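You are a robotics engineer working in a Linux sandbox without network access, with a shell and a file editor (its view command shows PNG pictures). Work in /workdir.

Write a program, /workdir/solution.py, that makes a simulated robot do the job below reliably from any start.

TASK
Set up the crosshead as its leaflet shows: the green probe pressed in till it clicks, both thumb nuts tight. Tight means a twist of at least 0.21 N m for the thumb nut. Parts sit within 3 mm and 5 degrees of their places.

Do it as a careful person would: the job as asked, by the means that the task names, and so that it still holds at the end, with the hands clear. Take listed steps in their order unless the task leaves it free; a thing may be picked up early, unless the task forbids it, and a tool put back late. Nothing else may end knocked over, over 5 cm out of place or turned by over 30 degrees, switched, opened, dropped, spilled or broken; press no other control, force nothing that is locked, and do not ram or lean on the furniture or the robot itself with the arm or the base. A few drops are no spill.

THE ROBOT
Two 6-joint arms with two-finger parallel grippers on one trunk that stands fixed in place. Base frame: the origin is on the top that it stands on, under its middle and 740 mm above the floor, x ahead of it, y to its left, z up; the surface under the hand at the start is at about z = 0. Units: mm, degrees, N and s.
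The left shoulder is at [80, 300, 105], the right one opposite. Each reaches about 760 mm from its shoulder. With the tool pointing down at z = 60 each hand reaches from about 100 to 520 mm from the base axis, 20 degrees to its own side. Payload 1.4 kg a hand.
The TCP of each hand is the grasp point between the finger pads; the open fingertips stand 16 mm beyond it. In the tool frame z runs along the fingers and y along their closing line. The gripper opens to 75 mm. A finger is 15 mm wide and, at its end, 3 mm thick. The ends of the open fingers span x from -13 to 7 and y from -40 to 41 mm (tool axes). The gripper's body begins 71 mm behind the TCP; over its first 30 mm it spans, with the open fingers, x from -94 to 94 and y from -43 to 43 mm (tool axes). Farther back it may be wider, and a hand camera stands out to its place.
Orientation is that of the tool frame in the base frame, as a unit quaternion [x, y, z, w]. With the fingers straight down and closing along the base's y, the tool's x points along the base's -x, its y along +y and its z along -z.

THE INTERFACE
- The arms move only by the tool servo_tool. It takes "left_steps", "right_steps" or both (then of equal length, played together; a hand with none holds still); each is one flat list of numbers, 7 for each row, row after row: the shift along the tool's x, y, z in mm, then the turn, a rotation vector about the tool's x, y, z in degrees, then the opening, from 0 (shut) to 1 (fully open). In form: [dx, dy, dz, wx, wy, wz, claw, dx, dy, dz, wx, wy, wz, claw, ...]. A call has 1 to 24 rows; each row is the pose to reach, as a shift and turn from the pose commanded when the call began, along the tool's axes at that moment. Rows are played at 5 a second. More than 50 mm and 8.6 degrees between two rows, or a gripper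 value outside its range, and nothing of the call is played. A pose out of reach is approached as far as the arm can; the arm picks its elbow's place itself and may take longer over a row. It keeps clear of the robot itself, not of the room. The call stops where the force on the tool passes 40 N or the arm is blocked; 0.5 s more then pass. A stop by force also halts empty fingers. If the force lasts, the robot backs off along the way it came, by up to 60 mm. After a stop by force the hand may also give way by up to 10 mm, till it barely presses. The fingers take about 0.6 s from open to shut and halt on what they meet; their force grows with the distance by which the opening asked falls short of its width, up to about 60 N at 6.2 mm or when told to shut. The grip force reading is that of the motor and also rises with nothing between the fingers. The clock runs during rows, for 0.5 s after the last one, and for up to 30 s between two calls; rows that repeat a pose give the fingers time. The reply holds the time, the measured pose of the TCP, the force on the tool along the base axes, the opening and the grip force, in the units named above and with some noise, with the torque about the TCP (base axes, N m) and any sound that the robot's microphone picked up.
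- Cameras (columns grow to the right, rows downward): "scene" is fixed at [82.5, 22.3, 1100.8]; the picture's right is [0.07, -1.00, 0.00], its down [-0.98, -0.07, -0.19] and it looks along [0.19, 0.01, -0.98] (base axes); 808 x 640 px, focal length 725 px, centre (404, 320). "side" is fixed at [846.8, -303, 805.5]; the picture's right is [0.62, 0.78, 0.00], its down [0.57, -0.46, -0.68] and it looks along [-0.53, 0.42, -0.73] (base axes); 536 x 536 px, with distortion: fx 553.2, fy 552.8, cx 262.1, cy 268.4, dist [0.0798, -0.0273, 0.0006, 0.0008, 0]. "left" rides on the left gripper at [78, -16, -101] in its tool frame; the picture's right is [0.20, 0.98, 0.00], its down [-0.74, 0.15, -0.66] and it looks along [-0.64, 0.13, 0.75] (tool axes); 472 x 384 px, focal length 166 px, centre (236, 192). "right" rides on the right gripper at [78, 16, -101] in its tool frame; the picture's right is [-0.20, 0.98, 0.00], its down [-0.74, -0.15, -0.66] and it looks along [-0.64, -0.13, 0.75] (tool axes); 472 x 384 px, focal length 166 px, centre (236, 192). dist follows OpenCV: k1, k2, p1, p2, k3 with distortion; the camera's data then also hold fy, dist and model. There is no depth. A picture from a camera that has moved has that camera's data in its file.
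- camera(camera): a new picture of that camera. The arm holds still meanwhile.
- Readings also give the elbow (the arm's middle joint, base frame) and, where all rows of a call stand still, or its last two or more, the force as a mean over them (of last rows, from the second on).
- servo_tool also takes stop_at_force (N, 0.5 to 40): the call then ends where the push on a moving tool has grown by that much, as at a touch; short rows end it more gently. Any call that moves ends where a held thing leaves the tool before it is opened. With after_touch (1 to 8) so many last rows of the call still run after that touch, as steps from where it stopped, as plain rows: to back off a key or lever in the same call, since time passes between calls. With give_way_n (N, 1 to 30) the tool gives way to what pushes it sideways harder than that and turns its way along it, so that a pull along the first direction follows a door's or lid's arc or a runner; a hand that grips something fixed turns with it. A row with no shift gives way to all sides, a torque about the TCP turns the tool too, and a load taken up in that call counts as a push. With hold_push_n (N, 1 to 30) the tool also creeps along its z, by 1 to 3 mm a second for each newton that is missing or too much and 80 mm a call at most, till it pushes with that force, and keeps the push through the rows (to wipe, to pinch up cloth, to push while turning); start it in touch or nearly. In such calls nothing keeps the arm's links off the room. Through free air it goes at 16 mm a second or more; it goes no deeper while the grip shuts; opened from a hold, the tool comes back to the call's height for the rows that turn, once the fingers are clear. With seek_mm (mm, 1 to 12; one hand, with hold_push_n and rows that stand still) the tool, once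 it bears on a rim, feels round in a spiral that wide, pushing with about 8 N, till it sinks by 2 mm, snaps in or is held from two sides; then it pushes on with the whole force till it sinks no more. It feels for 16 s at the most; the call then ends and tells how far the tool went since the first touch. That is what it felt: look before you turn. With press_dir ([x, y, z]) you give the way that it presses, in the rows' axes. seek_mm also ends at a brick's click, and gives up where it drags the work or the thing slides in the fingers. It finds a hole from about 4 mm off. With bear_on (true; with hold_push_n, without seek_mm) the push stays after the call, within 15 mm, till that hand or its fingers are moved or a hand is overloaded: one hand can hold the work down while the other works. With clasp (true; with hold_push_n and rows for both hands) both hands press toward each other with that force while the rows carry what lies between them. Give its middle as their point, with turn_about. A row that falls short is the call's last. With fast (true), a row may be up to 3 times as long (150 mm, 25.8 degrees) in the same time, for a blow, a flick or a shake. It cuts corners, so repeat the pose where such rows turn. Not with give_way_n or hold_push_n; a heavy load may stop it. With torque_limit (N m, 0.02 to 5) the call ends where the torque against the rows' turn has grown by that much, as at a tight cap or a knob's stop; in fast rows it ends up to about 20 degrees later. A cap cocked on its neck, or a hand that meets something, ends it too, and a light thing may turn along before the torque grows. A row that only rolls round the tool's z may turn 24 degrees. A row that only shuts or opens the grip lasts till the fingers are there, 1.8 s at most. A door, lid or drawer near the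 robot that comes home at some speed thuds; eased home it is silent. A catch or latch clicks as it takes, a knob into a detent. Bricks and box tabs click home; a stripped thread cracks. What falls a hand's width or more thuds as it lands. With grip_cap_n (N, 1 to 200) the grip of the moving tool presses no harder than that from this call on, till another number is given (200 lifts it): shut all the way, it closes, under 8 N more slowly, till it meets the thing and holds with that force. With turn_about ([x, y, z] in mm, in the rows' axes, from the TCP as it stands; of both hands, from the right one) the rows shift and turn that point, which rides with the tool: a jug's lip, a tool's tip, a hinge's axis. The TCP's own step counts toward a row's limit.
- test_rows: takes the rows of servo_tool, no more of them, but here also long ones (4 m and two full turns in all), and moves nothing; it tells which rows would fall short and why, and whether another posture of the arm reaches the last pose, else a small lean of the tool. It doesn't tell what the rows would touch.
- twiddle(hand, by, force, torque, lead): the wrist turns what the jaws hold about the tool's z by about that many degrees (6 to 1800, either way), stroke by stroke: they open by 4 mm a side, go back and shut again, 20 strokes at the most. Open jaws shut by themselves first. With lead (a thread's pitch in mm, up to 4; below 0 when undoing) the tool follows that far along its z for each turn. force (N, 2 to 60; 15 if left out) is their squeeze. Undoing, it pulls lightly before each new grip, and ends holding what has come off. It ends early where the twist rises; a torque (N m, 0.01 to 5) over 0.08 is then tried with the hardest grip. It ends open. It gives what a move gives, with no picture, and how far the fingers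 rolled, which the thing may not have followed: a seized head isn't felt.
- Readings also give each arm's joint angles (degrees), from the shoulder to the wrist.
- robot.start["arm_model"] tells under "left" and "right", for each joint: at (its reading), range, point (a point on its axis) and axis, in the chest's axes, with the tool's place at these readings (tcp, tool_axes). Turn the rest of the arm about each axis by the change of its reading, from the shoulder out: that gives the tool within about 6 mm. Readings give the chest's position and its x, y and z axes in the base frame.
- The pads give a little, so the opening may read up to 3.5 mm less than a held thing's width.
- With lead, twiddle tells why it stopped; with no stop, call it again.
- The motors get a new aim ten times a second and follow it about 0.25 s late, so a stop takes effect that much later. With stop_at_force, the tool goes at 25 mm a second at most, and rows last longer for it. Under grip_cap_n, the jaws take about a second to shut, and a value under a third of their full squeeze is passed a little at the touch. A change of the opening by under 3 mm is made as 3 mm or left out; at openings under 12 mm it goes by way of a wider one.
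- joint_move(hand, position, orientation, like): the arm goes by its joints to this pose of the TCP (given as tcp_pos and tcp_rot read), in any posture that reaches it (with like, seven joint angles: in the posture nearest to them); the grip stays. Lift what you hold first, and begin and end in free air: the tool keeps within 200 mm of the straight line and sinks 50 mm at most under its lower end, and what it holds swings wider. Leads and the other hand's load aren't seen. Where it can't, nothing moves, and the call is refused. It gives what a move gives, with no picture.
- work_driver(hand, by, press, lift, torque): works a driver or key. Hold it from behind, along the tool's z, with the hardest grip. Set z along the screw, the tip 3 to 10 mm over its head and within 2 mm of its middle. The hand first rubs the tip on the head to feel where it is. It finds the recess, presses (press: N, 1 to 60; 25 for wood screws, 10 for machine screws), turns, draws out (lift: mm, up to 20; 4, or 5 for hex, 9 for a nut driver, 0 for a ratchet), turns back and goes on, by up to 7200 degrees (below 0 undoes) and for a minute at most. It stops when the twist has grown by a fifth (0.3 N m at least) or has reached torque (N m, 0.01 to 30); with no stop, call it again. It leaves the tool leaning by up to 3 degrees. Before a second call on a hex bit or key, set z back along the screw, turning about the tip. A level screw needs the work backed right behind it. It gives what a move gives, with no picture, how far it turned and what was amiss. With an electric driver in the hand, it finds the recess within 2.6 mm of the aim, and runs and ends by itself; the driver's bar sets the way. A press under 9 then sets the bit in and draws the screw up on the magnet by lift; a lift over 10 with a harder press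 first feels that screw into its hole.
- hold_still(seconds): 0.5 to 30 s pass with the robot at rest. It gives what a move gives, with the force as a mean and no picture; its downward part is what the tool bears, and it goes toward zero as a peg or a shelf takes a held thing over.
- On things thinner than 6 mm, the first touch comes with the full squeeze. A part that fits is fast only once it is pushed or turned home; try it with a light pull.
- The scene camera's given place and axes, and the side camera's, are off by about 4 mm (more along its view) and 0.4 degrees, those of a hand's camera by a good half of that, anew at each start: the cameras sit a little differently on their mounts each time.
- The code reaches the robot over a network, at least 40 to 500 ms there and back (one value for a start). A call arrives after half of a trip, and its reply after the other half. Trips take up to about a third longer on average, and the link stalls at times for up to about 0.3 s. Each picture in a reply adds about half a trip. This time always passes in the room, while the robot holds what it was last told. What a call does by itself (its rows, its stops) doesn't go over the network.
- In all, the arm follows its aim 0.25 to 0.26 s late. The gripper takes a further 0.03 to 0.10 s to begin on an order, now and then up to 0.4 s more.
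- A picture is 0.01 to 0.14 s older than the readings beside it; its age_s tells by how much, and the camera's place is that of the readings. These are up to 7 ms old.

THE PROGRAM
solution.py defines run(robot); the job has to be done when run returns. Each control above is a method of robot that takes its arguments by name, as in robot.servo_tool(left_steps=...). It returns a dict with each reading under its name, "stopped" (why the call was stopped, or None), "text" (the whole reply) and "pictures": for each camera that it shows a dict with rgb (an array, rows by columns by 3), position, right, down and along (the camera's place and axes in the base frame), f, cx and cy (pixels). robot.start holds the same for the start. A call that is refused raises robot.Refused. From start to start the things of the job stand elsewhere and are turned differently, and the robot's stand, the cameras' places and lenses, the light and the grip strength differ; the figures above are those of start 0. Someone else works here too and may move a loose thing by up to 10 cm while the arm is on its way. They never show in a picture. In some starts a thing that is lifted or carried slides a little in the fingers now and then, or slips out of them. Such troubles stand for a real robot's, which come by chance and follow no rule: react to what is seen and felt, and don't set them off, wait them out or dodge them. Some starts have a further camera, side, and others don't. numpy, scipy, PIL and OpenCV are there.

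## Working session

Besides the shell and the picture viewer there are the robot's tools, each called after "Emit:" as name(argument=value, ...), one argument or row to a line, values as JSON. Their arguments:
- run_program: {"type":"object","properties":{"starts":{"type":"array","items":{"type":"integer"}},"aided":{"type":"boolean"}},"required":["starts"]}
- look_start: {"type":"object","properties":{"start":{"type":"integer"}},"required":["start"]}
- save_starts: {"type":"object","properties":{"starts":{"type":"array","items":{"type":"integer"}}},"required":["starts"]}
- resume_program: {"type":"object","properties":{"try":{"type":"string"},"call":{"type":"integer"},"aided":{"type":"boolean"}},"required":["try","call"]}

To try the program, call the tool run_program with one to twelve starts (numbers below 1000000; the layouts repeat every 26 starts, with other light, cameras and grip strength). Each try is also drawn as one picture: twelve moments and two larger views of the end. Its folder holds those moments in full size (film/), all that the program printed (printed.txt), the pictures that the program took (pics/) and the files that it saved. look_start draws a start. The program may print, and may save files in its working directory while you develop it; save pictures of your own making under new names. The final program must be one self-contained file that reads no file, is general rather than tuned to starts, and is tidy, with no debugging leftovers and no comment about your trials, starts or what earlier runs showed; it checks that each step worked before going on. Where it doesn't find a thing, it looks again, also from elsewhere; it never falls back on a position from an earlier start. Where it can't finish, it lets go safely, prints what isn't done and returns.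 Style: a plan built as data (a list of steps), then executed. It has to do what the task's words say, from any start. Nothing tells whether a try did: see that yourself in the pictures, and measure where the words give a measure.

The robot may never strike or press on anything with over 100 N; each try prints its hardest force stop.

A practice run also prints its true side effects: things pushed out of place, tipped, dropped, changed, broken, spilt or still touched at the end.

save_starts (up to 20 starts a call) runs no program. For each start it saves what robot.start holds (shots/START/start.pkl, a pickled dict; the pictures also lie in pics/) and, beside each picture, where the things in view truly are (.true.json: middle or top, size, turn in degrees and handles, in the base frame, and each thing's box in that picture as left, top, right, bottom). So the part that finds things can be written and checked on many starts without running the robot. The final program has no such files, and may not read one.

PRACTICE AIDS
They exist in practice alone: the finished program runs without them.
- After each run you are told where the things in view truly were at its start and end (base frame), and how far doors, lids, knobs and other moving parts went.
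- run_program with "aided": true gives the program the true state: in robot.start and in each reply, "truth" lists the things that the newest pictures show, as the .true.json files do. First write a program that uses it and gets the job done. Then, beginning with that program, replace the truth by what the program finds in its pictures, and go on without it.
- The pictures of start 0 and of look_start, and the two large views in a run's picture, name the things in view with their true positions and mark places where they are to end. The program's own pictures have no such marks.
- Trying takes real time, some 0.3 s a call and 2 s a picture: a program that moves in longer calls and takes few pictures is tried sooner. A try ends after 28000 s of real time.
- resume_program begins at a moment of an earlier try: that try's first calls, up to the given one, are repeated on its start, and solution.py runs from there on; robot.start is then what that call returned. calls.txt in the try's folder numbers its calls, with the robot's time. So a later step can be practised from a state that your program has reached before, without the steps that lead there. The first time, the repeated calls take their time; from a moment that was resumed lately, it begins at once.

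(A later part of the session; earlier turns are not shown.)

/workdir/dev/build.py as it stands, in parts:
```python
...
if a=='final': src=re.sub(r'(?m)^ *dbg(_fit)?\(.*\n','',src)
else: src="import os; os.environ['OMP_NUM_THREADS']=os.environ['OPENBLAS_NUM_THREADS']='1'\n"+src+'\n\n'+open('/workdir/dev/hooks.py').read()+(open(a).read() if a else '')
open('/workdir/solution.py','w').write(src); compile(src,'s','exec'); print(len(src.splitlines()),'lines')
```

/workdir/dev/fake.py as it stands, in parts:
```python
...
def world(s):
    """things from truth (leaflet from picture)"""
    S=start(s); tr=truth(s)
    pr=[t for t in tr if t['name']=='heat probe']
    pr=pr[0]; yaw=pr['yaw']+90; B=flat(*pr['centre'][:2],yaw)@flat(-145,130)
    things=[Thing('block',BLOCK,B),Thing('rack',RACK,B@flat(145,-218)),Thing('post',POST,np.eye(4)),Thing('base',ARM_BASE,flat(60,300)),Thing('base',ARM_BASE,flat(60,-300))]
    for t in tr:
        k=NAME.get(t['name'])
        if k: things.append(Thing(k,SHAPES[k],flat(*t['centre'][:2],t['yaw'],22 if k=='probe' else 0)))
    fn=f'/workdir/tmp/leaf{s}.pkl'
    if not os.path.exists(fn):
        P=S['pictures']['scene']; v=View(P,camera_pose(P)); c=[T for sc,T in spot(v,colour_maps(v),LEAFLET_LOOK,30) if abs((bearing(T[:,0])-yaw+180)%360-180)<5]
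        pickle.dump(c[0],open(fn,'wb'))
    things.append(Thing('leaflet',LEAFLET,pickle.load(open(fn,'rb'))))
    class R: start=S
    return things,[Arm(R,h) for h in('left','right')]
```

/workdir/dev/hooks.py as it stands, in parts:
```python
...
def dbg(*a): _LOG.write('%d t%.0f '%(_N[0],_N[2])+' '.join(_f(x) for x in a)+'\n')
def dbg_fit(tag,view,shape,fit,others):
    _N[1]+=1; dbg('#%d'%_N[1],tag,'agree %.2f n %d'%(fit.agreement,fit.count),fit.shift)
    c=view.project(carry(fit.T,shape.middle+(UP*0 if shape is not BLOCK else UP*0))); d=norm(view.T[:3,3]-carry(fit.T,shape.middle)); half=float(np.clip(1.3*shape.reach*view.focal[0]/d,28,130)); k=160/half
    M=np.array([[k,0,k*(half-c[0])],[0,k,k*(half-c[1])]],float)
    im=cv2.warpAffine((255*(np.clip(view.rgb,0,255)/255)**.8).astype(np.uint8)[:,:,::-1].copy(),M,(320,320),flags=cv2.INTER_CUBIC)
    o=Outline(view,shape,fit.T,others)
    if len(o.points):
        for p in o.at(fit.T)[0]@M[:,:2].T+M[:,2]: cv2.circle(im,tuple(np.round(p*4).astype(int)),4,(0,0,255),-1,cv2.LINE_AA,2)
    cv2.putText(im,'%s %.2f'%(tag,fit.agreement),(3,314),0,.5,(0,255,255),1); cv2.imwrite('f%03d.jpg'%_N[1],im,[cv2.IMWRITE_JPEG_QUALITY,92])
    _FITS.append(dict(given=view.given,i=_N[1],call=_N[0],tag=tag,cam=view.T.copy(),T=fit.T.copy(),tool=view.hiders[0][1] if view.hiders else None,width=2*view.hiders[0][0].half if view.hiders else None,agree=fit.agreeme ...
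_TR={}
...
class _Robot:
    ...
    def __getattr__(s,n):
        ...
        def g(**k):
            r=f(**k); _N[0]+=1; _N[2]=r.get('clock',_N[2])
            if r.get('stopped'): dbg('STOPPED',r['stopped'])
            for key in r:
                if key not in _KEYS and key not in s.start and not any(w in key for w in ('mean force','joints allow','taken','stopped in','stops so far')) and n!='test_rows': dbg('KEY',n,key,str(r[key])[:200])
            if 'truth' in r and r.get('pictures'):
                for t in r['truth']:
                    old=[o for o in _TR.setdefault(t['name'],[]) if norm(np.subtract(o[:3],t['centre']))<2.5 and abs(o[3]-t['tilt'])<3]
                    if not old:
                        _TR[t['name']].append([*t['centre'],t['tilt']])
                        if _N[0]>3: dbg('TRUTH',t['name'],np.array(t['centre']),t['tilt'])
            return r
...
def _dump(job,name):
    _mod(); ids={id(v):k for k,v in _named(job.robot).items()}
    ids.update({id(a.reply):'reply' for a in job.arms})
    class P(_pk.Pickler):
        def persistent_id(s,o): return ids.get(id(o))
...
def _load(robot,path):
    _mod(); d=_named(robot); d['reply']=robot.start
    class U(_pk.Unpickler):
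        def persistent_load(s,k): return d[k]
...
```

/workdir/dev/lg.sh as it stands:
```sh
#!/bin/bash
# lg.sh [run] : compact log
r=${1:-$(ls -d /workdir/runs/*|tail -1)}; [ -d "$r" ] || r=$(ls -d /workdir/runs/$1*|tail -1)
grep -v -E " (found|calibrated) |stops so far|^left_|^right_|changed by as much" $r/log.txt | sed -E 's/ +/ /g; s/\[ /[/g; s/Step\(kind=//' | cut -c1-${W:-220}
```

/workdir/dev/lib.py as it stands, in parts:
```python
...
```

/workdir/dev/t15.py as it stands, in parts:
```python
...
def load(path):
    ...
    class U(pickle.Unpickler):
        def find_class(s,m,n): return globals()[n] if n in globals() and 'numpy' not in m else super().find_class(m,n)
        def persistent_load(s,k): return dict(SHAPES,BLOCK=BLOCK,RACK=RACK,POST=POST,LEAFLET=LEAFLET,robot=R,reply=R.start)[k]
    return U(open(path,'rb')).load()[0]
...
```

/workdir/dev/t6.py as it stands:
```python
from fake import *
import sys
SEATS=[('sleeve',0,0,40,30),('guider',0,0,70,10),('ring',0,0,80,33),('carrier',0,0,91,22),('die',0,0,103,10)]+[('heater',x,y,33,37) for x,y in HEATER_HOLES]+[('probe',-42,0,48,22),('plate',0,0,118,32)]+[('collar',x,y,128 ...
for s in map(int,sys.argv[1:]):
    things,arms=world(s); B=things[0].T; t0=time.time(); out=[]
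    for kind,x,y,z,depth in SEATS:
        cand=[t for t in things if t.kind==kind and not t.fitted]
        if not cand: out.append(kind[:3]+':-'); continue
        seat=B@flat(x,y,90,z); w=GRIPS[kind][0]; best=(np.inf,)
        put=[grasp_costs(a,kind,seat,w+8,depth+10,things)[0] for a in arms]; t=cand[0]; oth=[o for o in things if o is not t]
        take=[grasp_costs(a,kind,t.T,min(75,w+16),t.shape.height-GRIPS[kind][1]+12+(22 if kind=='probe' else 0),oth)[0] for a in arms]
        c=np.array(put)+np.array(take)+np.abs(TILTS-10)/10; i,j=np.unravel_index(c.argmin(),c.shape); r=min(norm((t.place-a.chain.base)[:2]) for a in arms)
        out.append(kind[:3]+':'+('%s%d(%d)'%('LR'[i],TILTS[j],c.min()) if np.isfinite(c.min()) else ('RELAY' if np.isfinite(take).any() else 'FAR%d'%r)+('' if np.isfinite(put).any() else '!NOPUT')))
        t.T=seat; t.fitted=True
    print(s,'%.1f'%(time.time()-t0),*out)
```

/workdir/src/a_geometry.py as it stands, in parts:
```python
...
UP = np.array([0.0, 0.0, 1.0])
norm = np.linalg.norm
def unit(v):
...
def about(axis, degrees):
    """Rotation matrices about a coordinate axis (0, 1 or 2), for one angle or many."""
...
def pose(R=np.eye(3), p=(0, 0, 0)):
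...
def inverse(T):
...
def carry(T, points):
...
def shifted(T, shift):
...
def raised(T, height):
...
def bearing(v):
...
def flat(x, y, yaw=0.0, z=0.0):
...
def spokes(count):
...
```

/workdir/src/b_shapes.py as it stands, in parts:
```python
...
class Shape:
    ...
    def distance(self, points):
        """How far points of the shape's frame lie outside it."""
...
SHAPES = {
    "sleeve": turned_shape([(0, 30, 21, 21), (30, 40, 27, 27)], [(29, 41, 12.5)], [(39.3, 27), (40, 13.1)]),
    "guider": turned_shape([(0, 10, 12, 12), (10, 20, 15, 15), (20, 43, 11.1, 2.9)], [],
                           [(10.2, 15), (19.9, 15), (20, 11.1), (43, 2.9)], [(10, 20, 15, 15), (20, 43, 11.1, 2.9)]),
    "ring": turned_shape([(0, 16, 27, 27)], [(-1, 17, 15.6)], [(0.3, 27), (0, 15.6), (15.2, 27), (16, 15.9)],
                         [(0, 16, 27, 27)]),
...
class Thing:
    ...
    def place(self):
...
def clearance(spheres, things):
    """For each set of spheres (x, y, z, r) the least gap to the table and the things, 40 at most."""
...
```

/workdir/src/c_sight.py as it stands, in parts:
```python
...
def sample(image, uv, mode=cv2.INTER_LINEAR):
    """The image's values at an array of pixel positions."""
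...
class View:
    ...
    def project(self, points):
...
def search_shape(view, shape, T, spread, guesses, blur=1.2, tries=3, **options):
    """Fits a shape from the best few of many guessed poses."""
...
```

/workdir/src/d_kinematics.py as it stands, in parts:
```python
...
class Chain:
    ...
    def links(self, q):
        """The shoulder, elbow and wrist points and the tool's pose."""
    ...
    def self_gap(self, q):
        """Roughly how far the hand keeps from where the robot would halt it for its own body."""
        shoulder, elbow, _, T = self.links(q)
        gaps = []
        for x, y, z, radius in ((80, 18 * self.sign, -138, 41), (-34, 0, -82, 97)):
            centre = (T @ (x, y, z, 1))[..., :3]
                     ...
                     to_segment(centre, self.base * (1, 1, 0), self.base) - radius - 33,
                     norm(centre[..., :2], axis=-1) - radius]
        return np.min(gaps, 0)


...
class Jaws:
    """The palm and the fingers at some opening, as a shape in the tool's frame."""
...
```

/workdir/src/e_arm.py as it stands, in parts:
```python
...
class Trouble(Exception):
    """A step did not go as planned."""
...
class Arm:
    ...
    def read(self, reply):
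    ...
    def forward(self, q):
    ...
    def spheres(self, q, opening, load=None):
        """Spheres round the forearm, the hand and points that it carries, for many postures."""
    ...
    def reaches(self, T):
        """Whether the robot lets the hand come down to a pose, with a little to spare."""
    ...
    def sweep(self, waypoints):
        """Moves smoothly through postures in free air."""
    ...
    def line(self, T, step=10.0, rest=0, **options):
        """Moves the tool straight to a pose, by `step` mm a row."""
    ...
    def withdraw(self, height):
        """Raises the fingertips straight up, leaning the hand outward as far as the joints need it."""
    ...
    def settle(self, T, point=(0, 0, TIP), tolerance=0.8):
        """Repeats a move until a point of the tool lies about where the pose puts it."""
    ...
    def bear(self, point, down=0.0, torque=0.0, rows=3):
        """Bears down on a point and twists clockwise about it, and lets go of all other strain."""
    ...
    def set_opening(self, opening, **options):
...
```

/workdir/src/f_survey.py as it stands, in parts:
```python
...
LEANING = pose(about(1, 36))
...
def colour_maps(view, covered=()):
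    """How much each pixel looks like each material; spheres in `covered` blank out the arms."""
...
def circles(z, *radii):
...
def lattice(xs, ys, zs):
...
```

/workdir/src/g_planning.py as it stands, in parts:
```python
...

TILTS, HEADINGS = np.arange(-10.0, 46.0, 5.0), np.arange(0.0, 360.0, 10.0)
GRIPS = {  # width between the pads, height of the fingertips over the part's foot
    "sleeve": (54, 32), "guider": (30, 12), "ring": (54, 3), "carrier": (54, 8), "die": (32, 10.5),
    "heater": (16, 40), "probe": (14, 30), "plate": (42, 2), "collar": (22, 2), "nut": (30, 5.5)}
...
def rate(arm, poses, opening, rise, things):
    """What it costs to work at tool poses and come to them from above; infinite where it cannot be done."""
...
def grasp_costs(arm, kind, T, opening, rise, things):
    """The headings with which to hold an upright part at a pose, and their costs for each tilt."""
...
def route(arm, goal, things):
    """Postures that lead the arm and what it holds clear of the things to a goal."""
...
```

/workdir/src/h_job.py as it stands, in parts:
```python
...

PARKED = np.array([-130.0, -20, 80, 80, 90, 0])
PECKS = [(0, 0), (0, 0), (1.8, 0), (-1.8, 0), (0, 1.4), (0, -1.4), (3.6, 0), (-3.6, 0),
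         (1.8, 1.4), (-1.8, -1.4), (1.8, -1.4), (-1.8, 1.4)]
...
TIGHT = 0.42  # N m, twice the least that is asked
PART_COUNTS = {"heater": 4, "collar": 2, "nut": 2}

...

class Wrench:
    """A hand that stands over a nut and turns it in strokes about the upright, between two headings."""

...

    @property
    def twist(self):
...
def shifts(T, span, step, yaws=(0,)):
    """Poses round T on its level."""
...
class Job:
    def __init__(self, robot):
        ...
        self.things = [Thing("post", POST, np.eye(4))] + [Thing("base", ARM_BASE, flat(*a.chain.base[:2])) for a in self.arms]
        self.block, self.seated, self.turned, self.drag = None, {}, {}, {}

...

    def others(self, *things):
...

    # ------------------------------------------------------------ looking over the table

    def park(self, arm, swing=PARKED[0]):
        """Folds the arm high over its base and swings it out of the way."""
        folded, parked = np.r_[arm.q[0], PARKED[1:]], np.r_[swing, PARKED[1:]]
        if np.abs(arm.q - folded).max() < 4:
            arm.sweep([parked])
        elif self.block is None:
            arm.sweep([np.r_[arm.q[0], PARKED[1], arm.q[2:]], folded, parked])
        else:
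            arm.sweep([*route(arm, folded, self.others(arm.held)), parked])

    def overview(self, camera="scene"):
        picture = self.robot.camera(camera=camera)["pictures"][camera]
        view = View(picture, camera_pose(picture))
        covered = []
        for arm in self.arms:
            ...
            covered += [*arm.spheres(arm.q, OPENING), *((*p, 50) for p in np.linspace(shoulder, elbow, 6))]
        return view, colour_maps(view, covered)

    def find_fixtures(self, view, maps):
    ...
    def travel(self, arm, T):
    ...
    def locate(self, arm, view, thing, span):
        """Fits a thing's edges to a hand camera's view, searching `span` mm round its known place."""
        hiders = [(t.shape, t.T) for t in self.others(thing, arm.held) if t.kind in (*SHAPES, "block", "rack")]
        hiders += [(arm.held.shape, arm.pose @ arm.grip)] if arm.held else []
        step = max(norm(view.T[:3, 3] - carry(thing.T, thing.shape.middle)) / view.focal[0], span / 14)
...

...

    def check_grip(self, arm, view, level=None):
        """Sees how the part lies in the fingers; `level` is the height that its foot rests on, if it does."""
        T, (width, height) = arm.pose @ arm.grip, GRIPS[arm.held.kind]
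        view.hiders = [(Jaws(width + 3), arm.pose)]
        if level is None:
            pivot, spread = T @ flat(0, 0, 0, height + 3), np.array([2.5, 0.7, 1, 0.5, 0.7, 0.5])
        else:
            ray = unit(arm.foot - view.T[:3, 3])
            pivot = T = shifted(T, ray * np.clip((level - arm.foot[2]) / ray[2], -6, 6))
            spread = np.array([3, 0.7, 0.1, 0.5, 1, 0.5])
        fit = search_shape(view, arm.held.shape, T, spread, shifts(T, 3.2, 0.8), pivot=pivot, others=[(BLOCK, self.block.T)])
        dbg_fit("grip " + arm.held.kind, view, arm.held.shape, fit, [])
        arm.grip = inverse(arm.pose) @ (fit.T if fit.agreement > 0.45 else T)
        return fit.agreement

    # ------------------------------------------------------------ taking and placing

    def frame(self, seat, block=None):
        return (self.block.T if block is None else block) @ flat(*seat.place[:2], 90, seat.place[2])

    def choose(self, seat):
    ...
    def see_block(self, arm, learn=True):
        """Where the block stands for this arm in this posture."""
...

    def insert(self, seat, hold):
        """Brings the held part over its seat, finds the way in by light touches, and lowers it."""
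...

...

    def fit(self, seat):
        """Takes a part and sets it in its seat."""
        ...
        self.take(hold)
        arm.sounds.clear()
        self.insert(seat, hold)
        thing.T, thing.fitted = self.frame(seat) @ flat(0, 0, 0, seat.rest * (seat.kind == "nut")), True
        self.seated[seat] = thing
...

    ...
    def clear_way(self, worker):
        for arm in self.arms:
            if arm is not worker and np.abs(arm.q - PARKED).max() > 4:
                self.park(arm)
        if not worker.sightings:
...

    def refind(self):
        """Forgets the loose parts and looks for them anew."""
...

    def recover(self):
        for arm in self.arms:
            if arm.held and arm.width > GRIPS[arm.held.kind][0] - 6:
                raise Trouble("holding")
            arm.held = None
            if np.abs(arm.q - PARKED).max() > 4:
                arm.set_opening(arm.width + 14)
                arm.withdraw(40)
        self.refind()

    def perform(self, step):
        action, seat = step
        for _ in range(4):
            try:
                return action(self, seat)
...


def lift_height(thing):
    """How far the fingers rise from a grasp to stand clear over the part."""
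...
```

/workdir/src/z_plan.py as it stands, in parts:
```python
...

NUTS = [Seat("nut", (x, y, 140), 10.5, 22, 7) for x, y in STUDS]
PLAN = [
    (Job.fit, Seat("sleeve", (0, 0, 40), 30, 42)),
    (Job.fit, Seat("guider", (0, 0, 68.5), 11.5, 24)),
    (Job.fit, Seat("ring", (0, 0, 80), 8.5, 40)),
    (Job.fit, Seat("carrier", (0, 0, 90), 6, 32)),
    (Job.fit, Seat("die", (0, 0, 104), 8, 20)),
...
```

```bash
cd /workdir; for s in 2 3; do echo == $s; W=150 dev/lg.sh 025_start$s | grep -E " hold |verified|TROUBLE|slid|STOPPED|END|KEY| seat " ; done
```

```text
== 2
18 t39 hold sleeve (0, 0, 40) left 2.66 10.00 10.00 280.00
39 t68 seat sleeve [0.94 -0.07 1.49]
42 t71 verified sleeve 0.82 75 [0.51 -0.12 0.86]
42 t71 hold guider (0, 0, 68.5) left 2.68 10.00 0.00 270.00
63 t100 seat guider [1.74 0.34 1.58]
66 t103 verified guider 0.80 77 [-2.16 -1.12 -1.71]
66 t103 hold ring (0, 0, 80) left 2.73 10.00 280.00 290.00
85 t128 seat ring [0.39 0.07 0.52]
88 t131 verified ring 0.77 126 [-0.7 -0.13 -0.07]
89 t131 hold carrier (0, 0, 90) left 5.77 -5.00 50.00 80.00
109 t159 seat carrier [-0.19 0.33 -0.63]
112 t162 verified carrier 0.97 134 [-0.27 0.46 -1.6 ]
112 t162 hold die (0, 0, 104) left 3.78 20.00 20.00 300.00
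131 t188 seat die [-0.61 -0.62 0.74]
134 t190 verified die 0.96 76 [0.05 0.42 0.29]
135 t190 hold heater (40, 40, 32.5) left 4.96 5.00 0.00 20.00
155 t220 seat heater [0.31 0.57 -0.19]
158 t223 verified heater 0.90 102 [0.29 -0.25 -0.9 ]
158 t223 hold heater (40, -40, 32.5) left 5.26 5.00 340.00 340.00
182 t253 seat heater [-0.78 -0.47 -1.65]
185 t256 verified heater 0.86 103 [0.33 -0.07 0.17]
185 t256 hold heater (-40, 40, 32.5) left 4.33 30.00 330.00 350.00
206 t284 seat heater [-0.35 0.75 0.56]
209 t287 verified heater 0.89 100 [0.08 -0.53 -0.57]
209 t287 hold heater (-40, -40, 32.5) left 5.26 30.00 330.00 10.00
230 t316 seat heater [-1.14 0.34 1.12]
233 t319 verified heater 0.87 99 [0.39 -0.01 -0.08]
233 t319 hold probe (-42, 0, 46) left 5.88 40.00 340.00 0.00
253 t345 slid [6.58 -2.72 -0.01]
261 t352 slid [0.54 -1.59 0.01]
275 t370 KEY servo_tool heard snap
276 t372 seat probe [0.68 -0.32 -0.12]
279 t374 verified probe 0.96 82 [-0.52 0.45 0.37]
279 t374 hold plate (0, 0, 121) left 5.02 20.00 299.38 269.83
298 t400 seat plate [1.54 -1.83 -0.45]
301 t404 verified plate 0.91 105 [-0.33 -0.21 -0.04]
316 t433 hold collar (0, 42, 131) left 5.65 40.00 300.00 330.00
316 t433 TROUBLE no clear way for the right arm
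319 t439 END real 474
== 3
18 t37 hold sleeve (0, 0, 40) left 3.48 15.00 340.00 290.00
39 t60 seat sleeve [-0.54 -0.08 0.44]
42 t63 verified sleeve 0.82 79 [0.04 -0.15 0.23]
43 t63 hold guider (0, 0, 68.5) left 3.24 10.00 320.00 270.00
62 t84 seat guider [2.28 -0.27 -0.3 ]
65 t86 verified guider 0.73 74 [-0.55 -1.43 0.69]
65 t86 hold ring (0, 0, 80) left 2.95 15.00 0.00 290.00
85 t112 seat ring [0.88 -0.31 0.63]
88 t114 verified ring 0.80 106 [0.29 -0.37 1.05]
88 t114 hold carrier (0, 0, 90) left 3.31 15.00 300.00 300.00
111 t139 seat carrier [1.48 0.72 -0.49]
114 t142 verified carrier 0.73 140 [-0.83 -0.71 -1.67]
114 t142 hold die (0, 0, 104) left 3.47 15.00 350.00 300.00
134 t164 seat die [-0.28 -0.72 0.45]
137 t166 verified die 0.91 78 [1.28 0.17 1.17]
137 t166 hold heater (40, 40, 32.5) left 11.15 -10.00 60.00 60.00
156 t191 seat heater [0.65 0.31 1.13]
159 t194 verified heater 0.92 102 [0.94 -0.76 0.26]
174 t224 hold heater (40, -40, 32.5) right 9.13 45.00 30.00 120.00
195 t248 seat heater [-0.1 -0.67 0.63]
198 t251 verified heater 0.93 96 [2.59 0.14 -0.95]
198 t251 hold heater (-40, 40, 32.5) left 5.23 30.00 290.00 350.00
219 t287 seat heater [0.39 0.73 0.27]
222 t290 verified heater 0.89 99 [-0.15 -1.83 -1.43]
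223 t290 hold heater (-40, -40, 32.5) right 5.20 30.00 330.00 10.00
246 t323 seat heater [1.98 -2.03 0.02]
249 t326 verified heater 0.83 98 [-0.29 0.3 0.56]
249 t326 hold probe (-42, 0, 46) right 6.16 40.00 30.00 0.00
276 t358 KEY servo_tool heard snap
277 t359 seat probe [-2.99 1.5 0.17]
280 t361 verified probe 1.00 82 [-0.1 -0.95 -0.47]
280 t361 hold plate (0, 0, 121) left 5.31 35.00 299.91 269.70
305 t401 seat plate [1.37 -1.43 -0.38]
308 t403 verified plate 0.83 104 [-2.31 0.1 -0.56]
308 t403 hold collar (0, 42, 131) right 4.72 30.00 0.00 60.00
332 t438 seat collar [-1.48 -1.26 0.84]
335 t441 verified collar 0.97 39 [0.47 -0.74 0.59]
335 t441 hold collar (0, -42, 131) right 4.17 25.00 80.00 50.00
355 t462 seat collar [0.51 -0.14 0.19]
358 t465 verified collar 1.00 38 [-0.23 -1.32 -0.31]
358 t465 hold nut (0, 42, 140) left 3.88 20.00 330.00 330.00
382 t502 seat nut [-0.31 -0.01 9.18]
385 t504 verified nut 0.60 94 [1.29 -0.95 6.23]
392 t514 KEY servo_tool heard thud
392 t514 TROUBLE the fingers missed the nut
405 t542 TROUBLE the fingers missed the nut
419 t570 TROUBLE the fingers missed the nut
433 t598 TROUBLE the fingers missed the nut
439 t610 END real 618
```

```bash
cd /workdir; W=190 dev/lg.sh 025_start1 | grep -E " hold |swept|STOP|KEY" | tail -9; echo; W=190 dev/lg.sh 025_start4 | grep -E "^(2[0-9]|5[4-9]|6[0-6]) .*(locate block|hold|TRUTH flow)"; grep -E "calibrated" runs/025_start4/log.txt | tail -1;  echo; W=190 dev/lg.sh 025_start3 | grep -E "^(37[0-9]|38[0-9]|39[0-2]) "; W=190 dev/lg.sh 025_start2 | grep -E "^31[0-9] " | grep -v locate; cd dev; python sheet.py 4 1 ../runs/025_start4/f0{18,20,21,23,24,26,28,30}.jpg
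```

```text
50 t102 swept right [37.55 0.91 97.36 40.42 58.64 -30.19] [-0.46 -0.29 0.14 -0.07 -0.4 -0.34] [-0.95 0.36 -0.74] False
52 t105 swept right [64.41 -11.3 109.86 31.7 93.08 2.37] [-0.03 -0.48 0.63 -0.52 0.41 0.27] [-0.73 0.54 0.85] False
54 t109 swept right [79.32 24.52 71.19 71.29 139.59 73.3 ] [0.02 0.44 -0.33 0.36 0.12 0.49] [0.4 -1.08 1.75] False
55 t109 hold guider (0, 0, 68.5) right 5.80 30.00 70.00 90.00
56 t113 swept right [75.08 22.69 80.04 48.61 90.4 2.01] [-0.11 -0.4 0.32 -0.62 -0.5 -0.34] [2.44 -2.05 -2. ] False
58 t116 swept right [77.42 38.58 66. 45.7 91.07 3.57] [0.11 0.6 -0.75 -0.03 0.09 0.06] [-0.98 -0.44 1.34] False
67 t127 KEY servo_tool right hand out of reach, approached as far as the arm can row 2 (row 2: the arm would meet the other arm; short by 27.0 mm and 1.0 degrees)
67 t127 KEY servo_tool the right forearm leant on something, up to 4 N 
67 t127 swept right [77.5 39.94 62.56 50.81 90.89 3.55] [-24.81 -3.91 -3.97 9.43 -21.54 -39.9 ] [-159.15 90.46 -45.23] True

29 t52 TRUTH flow sleeve [170. -173. 37.] 1
57 t89 #19 locate block agree 0.91 n 149 [0.28 0.04 0.52 0.01 0.16 0.17]
57 t89 #20 locate block agree 0.90 n 148 [0.05 0.03 0.31 0.01 0.11 0.1 ]
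59 t91 #22 locate block agree 0.92 n 147 [-0.52 0.16 -0.19 0.05 0.27 0.1 ]
66 t98 #23 locate block agree 0.89 n 138 [-1.37 0.87 -0.62 -0.06 0.3 0.23]
17 t39 calibrated right [-0.06  0.78 -1.13  3.53 -0.    0.74] [ 0.05  0.97  1.08  0.09 -0.48  0.42] [10.51  3.14 -3.2  -0.19  0.03 -0.02] [ 75.97  17.49 -98.1 ]

370 t489 shut 28.30 53.10 [-0.84 0.1 -1.12 0.28 -0.07 -0.32] [-1.81 1.91 0.8 ]
372 t490 TRUTH thumb nut [370. -59. 22.] 1
372 t490 #132 grip nut agree 0.87 n 72 [0.76 -0.08 -0.63 -0.04 0.19 -0. ]
373 t493 swept left [35.17 2.6 88.19 69.62 92.03 0.42] [-0.19 -0.35 0.04 -0.31 0.2 -0.3 ] [-0.7 -0.07 -0.11] True
374 t493 TRUTH thumb nut [323. 117. 169.] 0
374 t493 #133 locate block agree 0.89 n 113 [0.55 0.44 0.34 -0.07 -0.1 0.2 ]
374 t493 #134 locate block agree 0.91 n 112 [0.41 0.36 0.25 -0.07 -0.06 0.2 ]
374 t493 #135 grip nut agree 0.80 n 68 [0.17 -0.28 -0.31 0.01 0.02 -0. ]
376 t495 TRUTH thumb nut [323. 117. 161.] 0
376 t495 #136 locate block agree 0.87 n 114 [0.53 0.8 0.54 -0.11 -0.14 0.26]
376 t495 above 0 0 [0.12 -0.55 3.42]
377 t496 peck [0.11 0.53 -1.36] [-1.84 1.72 -4.17 -0.61 -0.85 -0.02]
378 t498 leant [-0.23 0.11 -1.73] [0.69 -0.11 -3.25 0.08 0.23 0.01]
379 t498 down [-0.09 -0.41 9.27] [-0.92 0.95 -4.44 -0.46 -0.56 0.02]
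380 t500 borne 5 [-0.46 -0.38 8.76] [1.63 -1.27 -2.81 0.45 0.6 0.02] [0.3 -0.9 4.8]
381 t501 borne 10 [-0.83 -0.06 8.21] [-0.33 0.05 -10.04 -0.04 -0.09 0.01] [-0.9 0.7 7.1]
382 t502 seat nut [-0.31 -0.01 9.18]
385 t504 TRUTH thumb nut [322. 119. 156.] 9
385 t504 #137 locate block agree 0.88 n 107 [0.01 0.35 0.34 -0.14 -0.06 0.18]
385 t504 #138 locate nut agree 0.60 n 94 [1.99 -0.69 -0.54 -0.12 0.08 0.01]
385 t504 verified nut 0.60 94 [1.29 -0.95 6.23]
385 t504 STATE 14 call 385
385 t504 strokes left 5.00 45.11 -114.89
386 t506 swept left [35.19 13.21 75.1 82.05 90.71 -4.73] [0.14 0.29 -0.25 0.24 -0.26 -0.28] [-0.26 -0.99 0.83] False
387 t506 #139 locate block agree 0.91 n 128 [-0.88 -0.82 0.22 -0.18 0. -0.15]
387 t506 #140 locate block agree 0.93 n 127 [-0.67 -0.69 -0.01 -0.1 -0.02 -0.13]
392 t514 KEY servo_tool heard thud
392 t514 TROUBLE the fingers missed the nut
311 t428 swept right [46.74 -9.47 107.27 37.88 65.09 -23.03] [-0.36 -0.39 0.58 -0.71 -0.41 0.1 ] [-0. -0.74 -0. ] False
313 t431 swept right [65.26 -11.53 109.72 34.87 109.03 16.76] [0.26 -0.29 0.37 -0.49 0.53 0.31] [0. -0.41 -0.53] False
315 t433 swept right [79.08 23.09 73.51 70.41 139.6 73.14] [0.03 0.22 -0.14 -0.14 0.09 0.13] [-0.5 -0.42 0.58] False
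316 t433 hold collar (0, 42, 131) left 5.65 40.00 300.00 330.00
316 t433 TROUBLE no clear way for the right arm
319 t439 swept left [-130.05 -20.12 80.18 79.91 89.78 0.09] [0.53 0.32 -0.02 0.1 0.5 0.32] [0.54 0.13 -0.32] False
319 t439 Traceback (most recent call last):
319 t439 END real 474
```

View /workdir/tmp/a.png

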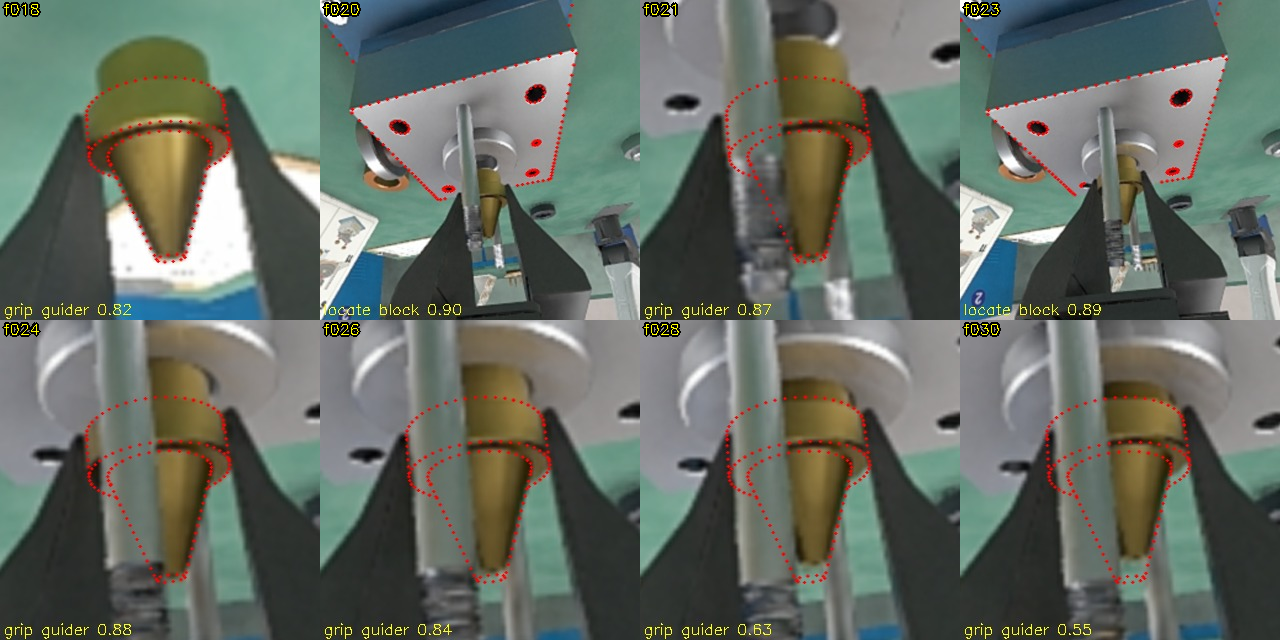

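```bash
cd /workdir; ls runs/025_start4 | head -20 | tr '\n' ' '; ls runs/025_start4/pics | head -12 | tr '\n' ' '; cat runs/025_start4/pics/$(ls runs/025_start4/pics | grep -v true | grep json | tail -1); du -sh runs; df -h /workdir | tail -1
```

```text
calls.txt f001.jpg f002.jpg f003.jpg f004.jpg f005.jpg f006.jpg f007.jpg f008.jpg f009.jpg f010.jpg f011.jpg f012.jpg f013.jpg f014.jpg f015.jpg f016.jpg f017.jpg f018.jpg f019.jpg 000_left.json 000_left.png 000_right.json 000_right.png 000_scene.json 000_scene.png 000_side.json 000_side.png 007_scene.json 007_scene.png 010_right.json 010_right.png {"position": [309.7, -293.0, 149.3], "right": [-0.9846, 0.1637, 0.0608], "down": [0.1095, 0.3077, 0.9452], "along": [0.136, 0.9373, -0.3209], "f": 165.6, "cx": 236.0, "cy": 192.0, "age_s": 0.047}507M	runs
/dev/vda        252G  2.1G   80G   3% /
```

```bash
cd /workdir; python - <<'E'
p='src/d_kinematics.py'; s=open(p).read()
s=s.replace('''        shoulder, elbow, _, T = self.links(q)
        gaps = []
''','''        shoulder, elbow, wrist, T = self.links(q)
        neighbour = self.base[:2] * (1, -1)
        gaps = [norm(wrist[..., :2] - neighbour, axis=-1) - 130]
''')
s=s.replace('''                     norm(centre[..., :2], axis=-1) - radius]''','''                     norm(centre[..., :2], axis=-1) - radius, norm(centre[..., :2] - neighbour, axis=-1) - radius - 50]''')
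s=s.replace('where the robot would halt it for its own body."""','where the robot would halt it for its own or the parked arm."""')
open(p,'w').write(s)
p='src/g_planning.py'; s=open(p).read()
s=s.replace("np.arange(-10.0, 46.0, 5.0)","np.arange(-10.0, 66.0, 5.0)")
open(p,'w').write(s)
s=open('dev/fake.py').read()
s=s.replace("pickle.dump(c[0],open(fn,'wb'))","pickle.dump(c[0] if c else B@flat(275,0)@LEANING,open(fn,'wb'))")
open('dev/fake.py','w').write(s)
open('dev/t6.py','w').write('''from fake import *
import sys
for s in map(int,sys.argv[1:]):
    things,arms=world(s); B=things[0].T; t0=time.time(); out=[]
    for action,seat in PLAN:
        if action is not Job.fit: continue
        kind=seat.kind; cand=[t for t in things if t.kind==kind and not t.fitted]
        if not cand: out.append(kind[:3]+':-'); continue
        goal=B@flat(*seat.place[:2],90,seat.place[2]); w=GRIPS[kind][0]
        put=np.array([grasp_costs(a,kind,goal,w+8,seat.rise,things)[1].min(1) for a in arms])
        takes=np.array([[grasp_costs(a,kind,t.T,min(75,w+16),lift_height(t),[o for o in things if o is not t])[1].min(1) for a in arms] for t in cand])
        c=put+takes+np.abs(TILTS-10)/10; k,i,j=np.unravel_index(c.argmin(),c.shape); t=cand[k]; r=min(norm((t.place-a.chain.base)[:2]) for a in arms)
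        if c.min()>13: out.append(kind[:3]+':'+('%s%d(%d)'%('LR'[i],TILTS[j],c.min()) if np.isfinite(c.min()) else ('RELAY%d'%r if np.isfinite(takes[k]).any() else 'FAR%d'%r)+('' if np.isfinite(put).any() else '!NOPUT')))
        t.T=goal; t.fitted=True
    print(s,np.round(B[:2,3]),round(bearing(B[:,0])),*out,flush=True)
''')
E
cd dev; (python t6.py 0 1 2 3 4 5 6 7 8 9 10 11 12 > ../tmp/o1 2>&1 & python t6.py 13 14 15 16 17 18 19 20 21 22 23 24 25 > ../tmp/o2 2>&1; wait); cat ../tmp/o1 ../tmp/o2
```

```text
0 [325. 125.] 0
1 [325. 125.] 0
2 [325. 125.] 0
3 [325.  75.] 0
4 [ 325. -175.] 0
5 [318. 212.] -45
6 [ 354. -177.] 45 nut:FAR709
7 [318. 212.] -45
8 [325. 225.] 0 col:R45(15)
9 [325. 125.] 0 gui:L-10(14)
10 [ 354. -177.] 45
11 [ 325. -175.] 0
12 [325. 225.] 0 pla:FAR400
13 [375.  25.] 90 hea:L65(21) pla:FAR662
14 [ 354. -177.] 45 hea:FAR718 pla:RELAY146
15 [325. 125.] 0
16 [325. 125.] 0
17 [325. 225.] 0
18 [ 325. -175.] 0
19 [325. 225.] 0 nut:FAR681
20 [ 354. -177.] 45
21 [ 325. -175.] 0
22 [325. 125.] 0
23 [325. 225.] 0
24 [325. 225.] 0
25 [325. 225.] 0
```

```bash
cd /workdir/dev; ls ../runs/025_start1/film | tail -3; python sheet.py 2 0.8 ../runs/025_start1/film/$(ls ../runs/025_start1/film | tail -1) ../runs/025_start1/pics/$(ls ../runs/025_start1/pics | grep png | tail -1)
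```

```text
09_102s.png
10_116s.png
11_127s.png
```

View /workdir/runs/025_start1/film.png

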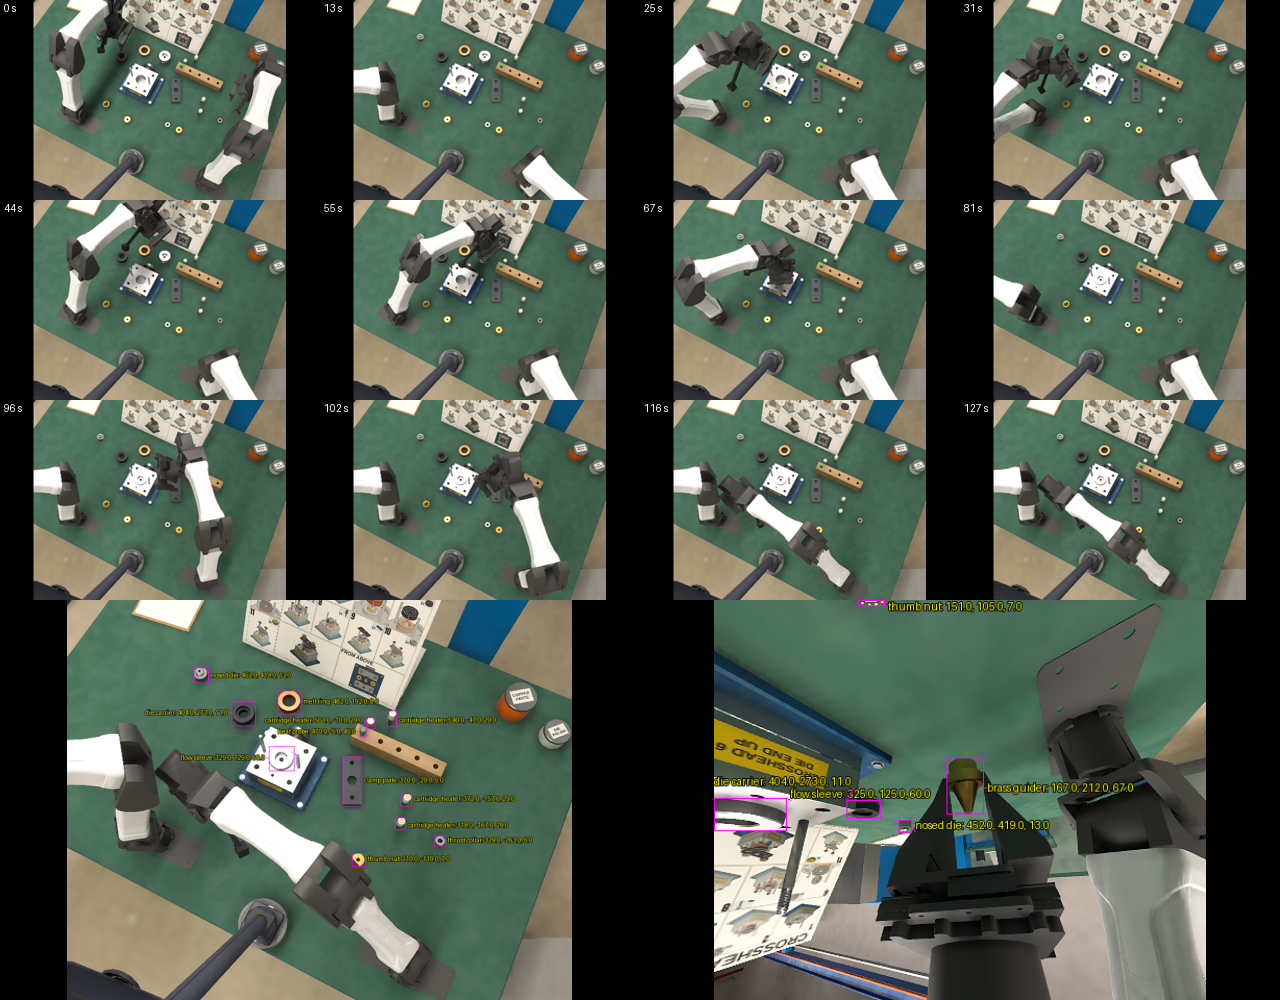

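```bash
cd /workdir; python - <<'E'
import re
p='src/h_job.py'; s=open(p).read()
s=s.replace("PARKED = np.array([-130.0, -20, 80, 80, 90, 0])","PARKED = np.array([-130.0, 0, 70, 85, 90, 0])")
a=s.index('    def park(self'); b=s.index('    def overview(')
s=s[:a]+'''    def park(self, arm, swing=PARKED[0]):
        """Folds the arm high over its base and swings it out of the way."""
        folded, parked = np.r_[arm.q[0], PARKED[1:]], np.r_[swing, PARKED[1:]]
        if np.abs(arm.q - parked).max() < 3:
            return
        if np.abs(arm.q - folded).max() < 3:
            arm.sweep([parked])
        elif self.block is None:
            arm.sweep([np.r_[arm.q[0], min(arm.q[1], PARKED[1]), arm.q[2:]], folded, parked])
        else:
            folded[0] = min(folded[0], 20)
            arm.sweep([*route(arm, folded, self.others(arm.held)), parked])

'''+s[b:]
a=s.index("    def check_grip("); b=s.index("    # ------------------------------------------------------------ taking and placing")
s=s[:a]+'''    def check_grip(self, arm, view, level=None):
        """Sees how the part lies in the fingers; `level` is the height that its foot rests on, if it does."""
        T, shape, (width, height) = arm.pose @ arm.grip, arm.held.shape, GRIPS[arm.held.kind]
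        view.hiders, others = [(Jaws(width + 3), arm.pose)], self.solids(arm.held)
        pivot, spread = T @ flat(0, 0, 0, height + 3), np.array([2.5, 0.7, 1, 0.5, 0.7, 0.5])
        if level is not None:
            ray = unit(arm.foot - view.T[:3, 3])
            pivot = T = shifted(T, ray * np.clip((level - arm.foot[2]) / ray[2], -6, 6))
            spread = np.array([3, 0.7, 0.1, 0.5, 1, 0.5])
        fit = search_shape(view, shape, T, spread, shifts(T, 3.2, 0.8), pivot=pivot, others=others)
        dbg_fit("grip " + arm.held.kind, view, shape, fit, others)
        if fit.agreement < 0.65 and level is None:
            slides = np.array([pivot @ twist((x, 0, z, 0, turn, 0)) @ inverse(pivot) @ T
                               for x, z, turn in lattice(range(-8, 9), range(-9, 10), range(-24, 25, 4))])
            slid = search_shape(view, shape, T, np.array([4, 1, 4, 1, 10, 1]), slides, tries=5, pivot=pivot, others=others)
            dbg_fit("slid " + arm.held.kind, view, shape, slid, others)
            fit = slid if slid.agreement > fit.agreement + 0.15 else fit
        arm.grip = inverse(arm.pose) @ (fit.T if fit.agreement > 0.45 else T)

'''+s[b:]
s=s.replace('''        hiders = [(t.shape, t.T) for t in self.others(thing, arm.held) if t.kind in (*SHAPES, "block", "rack")]
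''','''        hiders = self.solids(thing, arm.held)
''')
s=s.replace('''    # ------------------------------------------------------------ looking over the table
''','''    def solids(self, *things):
        """What may stand between a hand camera and these things."""
        return [(t.shape, t.T) for t in self.others(*things) if t.kind in (*SHAPES, "block", "rack")]

    # ------------------------------------------------------------ looking over the table
''')
a=s.index('    def insert(self, seat, hold):'); b=s.index('    def fit(self, seat):')
s=s[:a]+'''    def set_down(self, arm, places):
        """Stands the held part at the first of some free places that the arm gets to."""
        thing, headings = arm.held, HEADINGS
        for place in places:
            stands = pose(about(2, headings), place)
            costs = rate(arm, stands @ inverse(arm.grip), GRIPS[thing.kind][0] + 12, lift_height(thing), self.others(thing))
            T = stands[costs.argmin()]
            if costs.min() < 25 and arm.reaches(T @ inverse(arm.grip)):
                break
        else:
            raise Trouble(f"no place to set the {thing.kind} down")
        self.travel(arm, raised(T, lift_height(thing)) @ inverse(arm.grip))
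        self.check_grip(arm, arm.look())
        arm.line(raised(T, 5) @ inverse(arm.grip), 6)
        arm.line(raised(T, -4) @ inverse(arm.grip), 2, free=False)
        arm.bear(arm.foot, 1.5)
        thing.T, arm.held = shifted(T, (arm.foot - place) * (1, 1, 0)), None
        arm.set_opening(GRIPS[thing.kind][0] + 12)
        arm.withdraw(lift_height(thing))

    def free_places(self, thing):
        """Bare places on the table, the roomiest first."""
        places = lattice(range(130, 540, 25), range(-550, 551, 25), [0])
        view, maps = self.table
        ring = places[:, None] + circles(0, 0, thing.shape.radius, thing.shape.radius + 20)
        places = places[sample(maps["table"], view.project(ring)).min(1) > 0.6]
        room = np.min([t.shape.distance(carry(inverse(t.T), places + 5 * UP)) for t in self.others(thing)], 0) - thing.shape.radius
        return places[np.argsort(-room)[:(room > 25).sum()]]

'''+s[b:]
s=s.replace('''        return view, colour_maps(view, covered)
''','''        self.table = view, colour_maps(view, covered)
        return view, {name: m.copy() for name, m in self.table[1].items()}
''')
s=s.replace("        self.insert(seat, hold)\n","        Insertion(self, seat, hold).run()\n")
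s=s.replace("self.block, self.seated, self.turned, self.drag = None, {}, {}, {}","self.block, self.table, self.seated, self.turned, self.drag = None, None, {}, {}, {}")
a=s.index('    def recover(self):'); b=s.index('    def perform(self')
s=s[:a]+'''    def recover(self):
        """Frees the hands."""
        for arm in self.arms:
            if arm.held and arm.width > GRIPS[arm.held.kind][0] - 6:
                arm.withdraw(45)
                places = self.free_places(arm.held)
                self.set_down(arm, sorted(places, key=lambda p: abs(norm(p - arm.chain.base) - 380) // 60))
            elif np.abs(arm.q - PARKED).max() > 4:
                arm.held = None
                arm.set_opening(arm.width + 14)
                arm.withdraw(40)
        self.refind()

'''+s[b:]
s=s.replace('''            if arm is not worker and np.abs(arm.q - PARKED).max() > 4:
''','''            if arm is not worker:
''')
a=s.index('class Wrench:')
s=s[:a]+'''class Insertion:
    """Brings a held part over its seat, finds the way in by light touches, and pushes it home."""

    def __init__(self, job, seat, hold):
        self.job, self.seat, self.arm, self.block = job, seat, hold.arm, job.block.T
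        turn = hold.put - bearing(job.frame(seat)[:, 0])
        self.turn = flat(0, 0, 180 * round(turn / 180) if seat.kind == "plate" else turn)

    @property
    def frame(self):
        return self.job.frame(self.seat, self.block) @ self.turn

    @property
    def foot(self):
        return carry(inverse(self.frame), self.arm.foot)

    def aim(self, x, y, height):
        return self.frame @ flat(x, y, 0, height) @ inverse(self.arm.grip)

    def look(self, learn=False):
        view, self.block = self.job.see_block(self.arm, learn)
        return view

    def touch(self, x, y, reach):
        """Comes down at an offset from the seat, and follows the part down for as long as it sinks."""
        arm, seat = self.arm, self.seat
        if self.foot[2] < seat.entry + 2:
            arm.line(self.aim(*self.foot[:2], seat.entry + 5), 6, free=False)
        if norm(self.foot[:2] - (x, y)) > 1.5:
            arm.line(self.aim(x, y, seat.entry + 5))
        arm.settle(self.aim(x, y, seat.entry + 2.5), arm.grip[:3, 3])
        dbg("above", x, y, self.foot - seat.entry * UP)
        arm.line(self.aim(x, y, seat.entry - reach), 2, free=False)
        dbg("peck", self.foot - seat.entry * UP, arm.load(arm.foot))
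        for _ in range(8):
            before = self.foot[2]
            if seat.rest + 1 < before < seat.entry - 3.5:
                stride = min(2 * (seat.entry - before), 20)
                arm.line(self.aim(*self.foot[:2], max(before - stride, seat.rest - 3)), 4, free=False)
            if before - self.foot[2] < 2:
                arm.bear(arm.foot, 5)
            dbg("sank", self.foot - seat.entry * UP, arm.load(arm.foot))
            if before - self.foot[2] < 0.7:
                break

    def rock(self):
        """Works a part that sticks on its way down, by leaning it round under a firmer push."""
        arm = self.arm
        for side in [*spokes(4), 0 * UP]:
            arm.bear(arm.foot + 25 * side, 12)
            dbg("rocked", self.foot)
        arm.bear(arm.foot, 4)

    def press(self):
        arm, point = self.arm, self.arm.foot
        for force in (8, 12, 16, 20, 24, 28, 31, 34, 37, 37):
            if not arm.sounds & CLICKS:
                arm.bear(point, force)
                dbg("pressed", force, arm.foot - point, arm.load(point), arm.force)
        if not arm.sounds & CLICKS:
            raise Trouble("the probe does not click")

    def run(self):
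        job, seat, arm = self.job, self.seat, self.arm
        job.travel(arm, self.aim(0, 0, seat.rise))
        job.check_grip(arm, self.look(learn=True))
        arm.line(self.aim(0, 0, seat.entry + 4), 4)
        self.look()
        arm.sounds.clear()
        depth = seat.entry - seat.rest
        beside = [(0, 4.2)] if depth < 4 else []
        for count, (x, y) in enumerate(beside + PECKS):
            self.touch(x, y, 3.5 if count else 4.5)
            view = self.look()
            if seat.rest + 3 < self.foot[2] < seat.entry - 5:
                self.rock()
                view = self.look()
            dbg("stopped at", self.foot)
            if count >= len(beside) and (self.foot[2] < seat.rest + min(3.5, depth / 2) or arm.sounds & CLICKS):
                break
            job.check_grip(arm, view, self.frame[2, 3] + seat.entry if abs(self.foot[2] - seat.entry) < 5 else None)
            dbg("slid", self.foot - seat.entry * UP)
        else:
            raise Trouble(f"the {seat.kind} does not go in")
        if seat.kind == "probe":
            self.press()
        arm.bear(arm.foot, 1)
        dbg("seat", seat.kind, self.foot)


'''+s[a:]
s=s.replace("        arm.sounds.clear()\n        Insertion","        Insertion")
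s=s.replace('PART_COUNTS = {','CLICKS = {"snap", "click"}\nPART_COUNTS = {')
open(p,'w').write(s)
p='src/z_plan.py'; s=open(p).read()
s=s.replace('140), 10.5, 22, 7)','140), 10, 22, 7)')
open(p,'w').write(s)
p='dev/hooks.py'; s=open(p).read()
s=s.replace("_FITS.append(dict(given=view.given,","_FITS.append(dict(truth=_TR.get('now'),given=view.given,").replace("                for t in r['truth']:\n","                _TR['now']=r['truth']\n                for t in r['truth']:\n")
s=s.replace("    ids.update({id(a.reply):'reply' for a in job.arms})","    ids.update({id(a.reply):'reply' for a in job.arms}); ids[id(job.table)]='table'")
s=s.replace("d['reply']=robot.start\n","d['reply']=robot.start; d['table']=None\n")
open(p,'w').write(s)
E
cd dev; cat > t17.py <<'E'
from t15 import *
job=load('../runs/025_start2/state_11.pkl'); arm=job.arms[1]; arm.q=np.array([79.08,23.09,73.51,70.41,139.6,73.14])
print(arm.chain.self_gap(arm.q), clearance(arm.spheres(arm.q,75),job.things))
print(route(arm,np.r_[20,PARKED[1:]],job.things))
print(arm.chain.self_gap(PARKED),arm.chain.forward(PARKED)[:3,3])
E
sed -i "s/robot=R,reply=R.start)/robot=R,reply=R.start,table=None)/" t15.py; python t17.py
```

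```text
86.71561408169941 40.0
[[20.  0. 70. 85. 90.  0.]]
65.65810298085634 [-127.27 -523.18  272.77]
```

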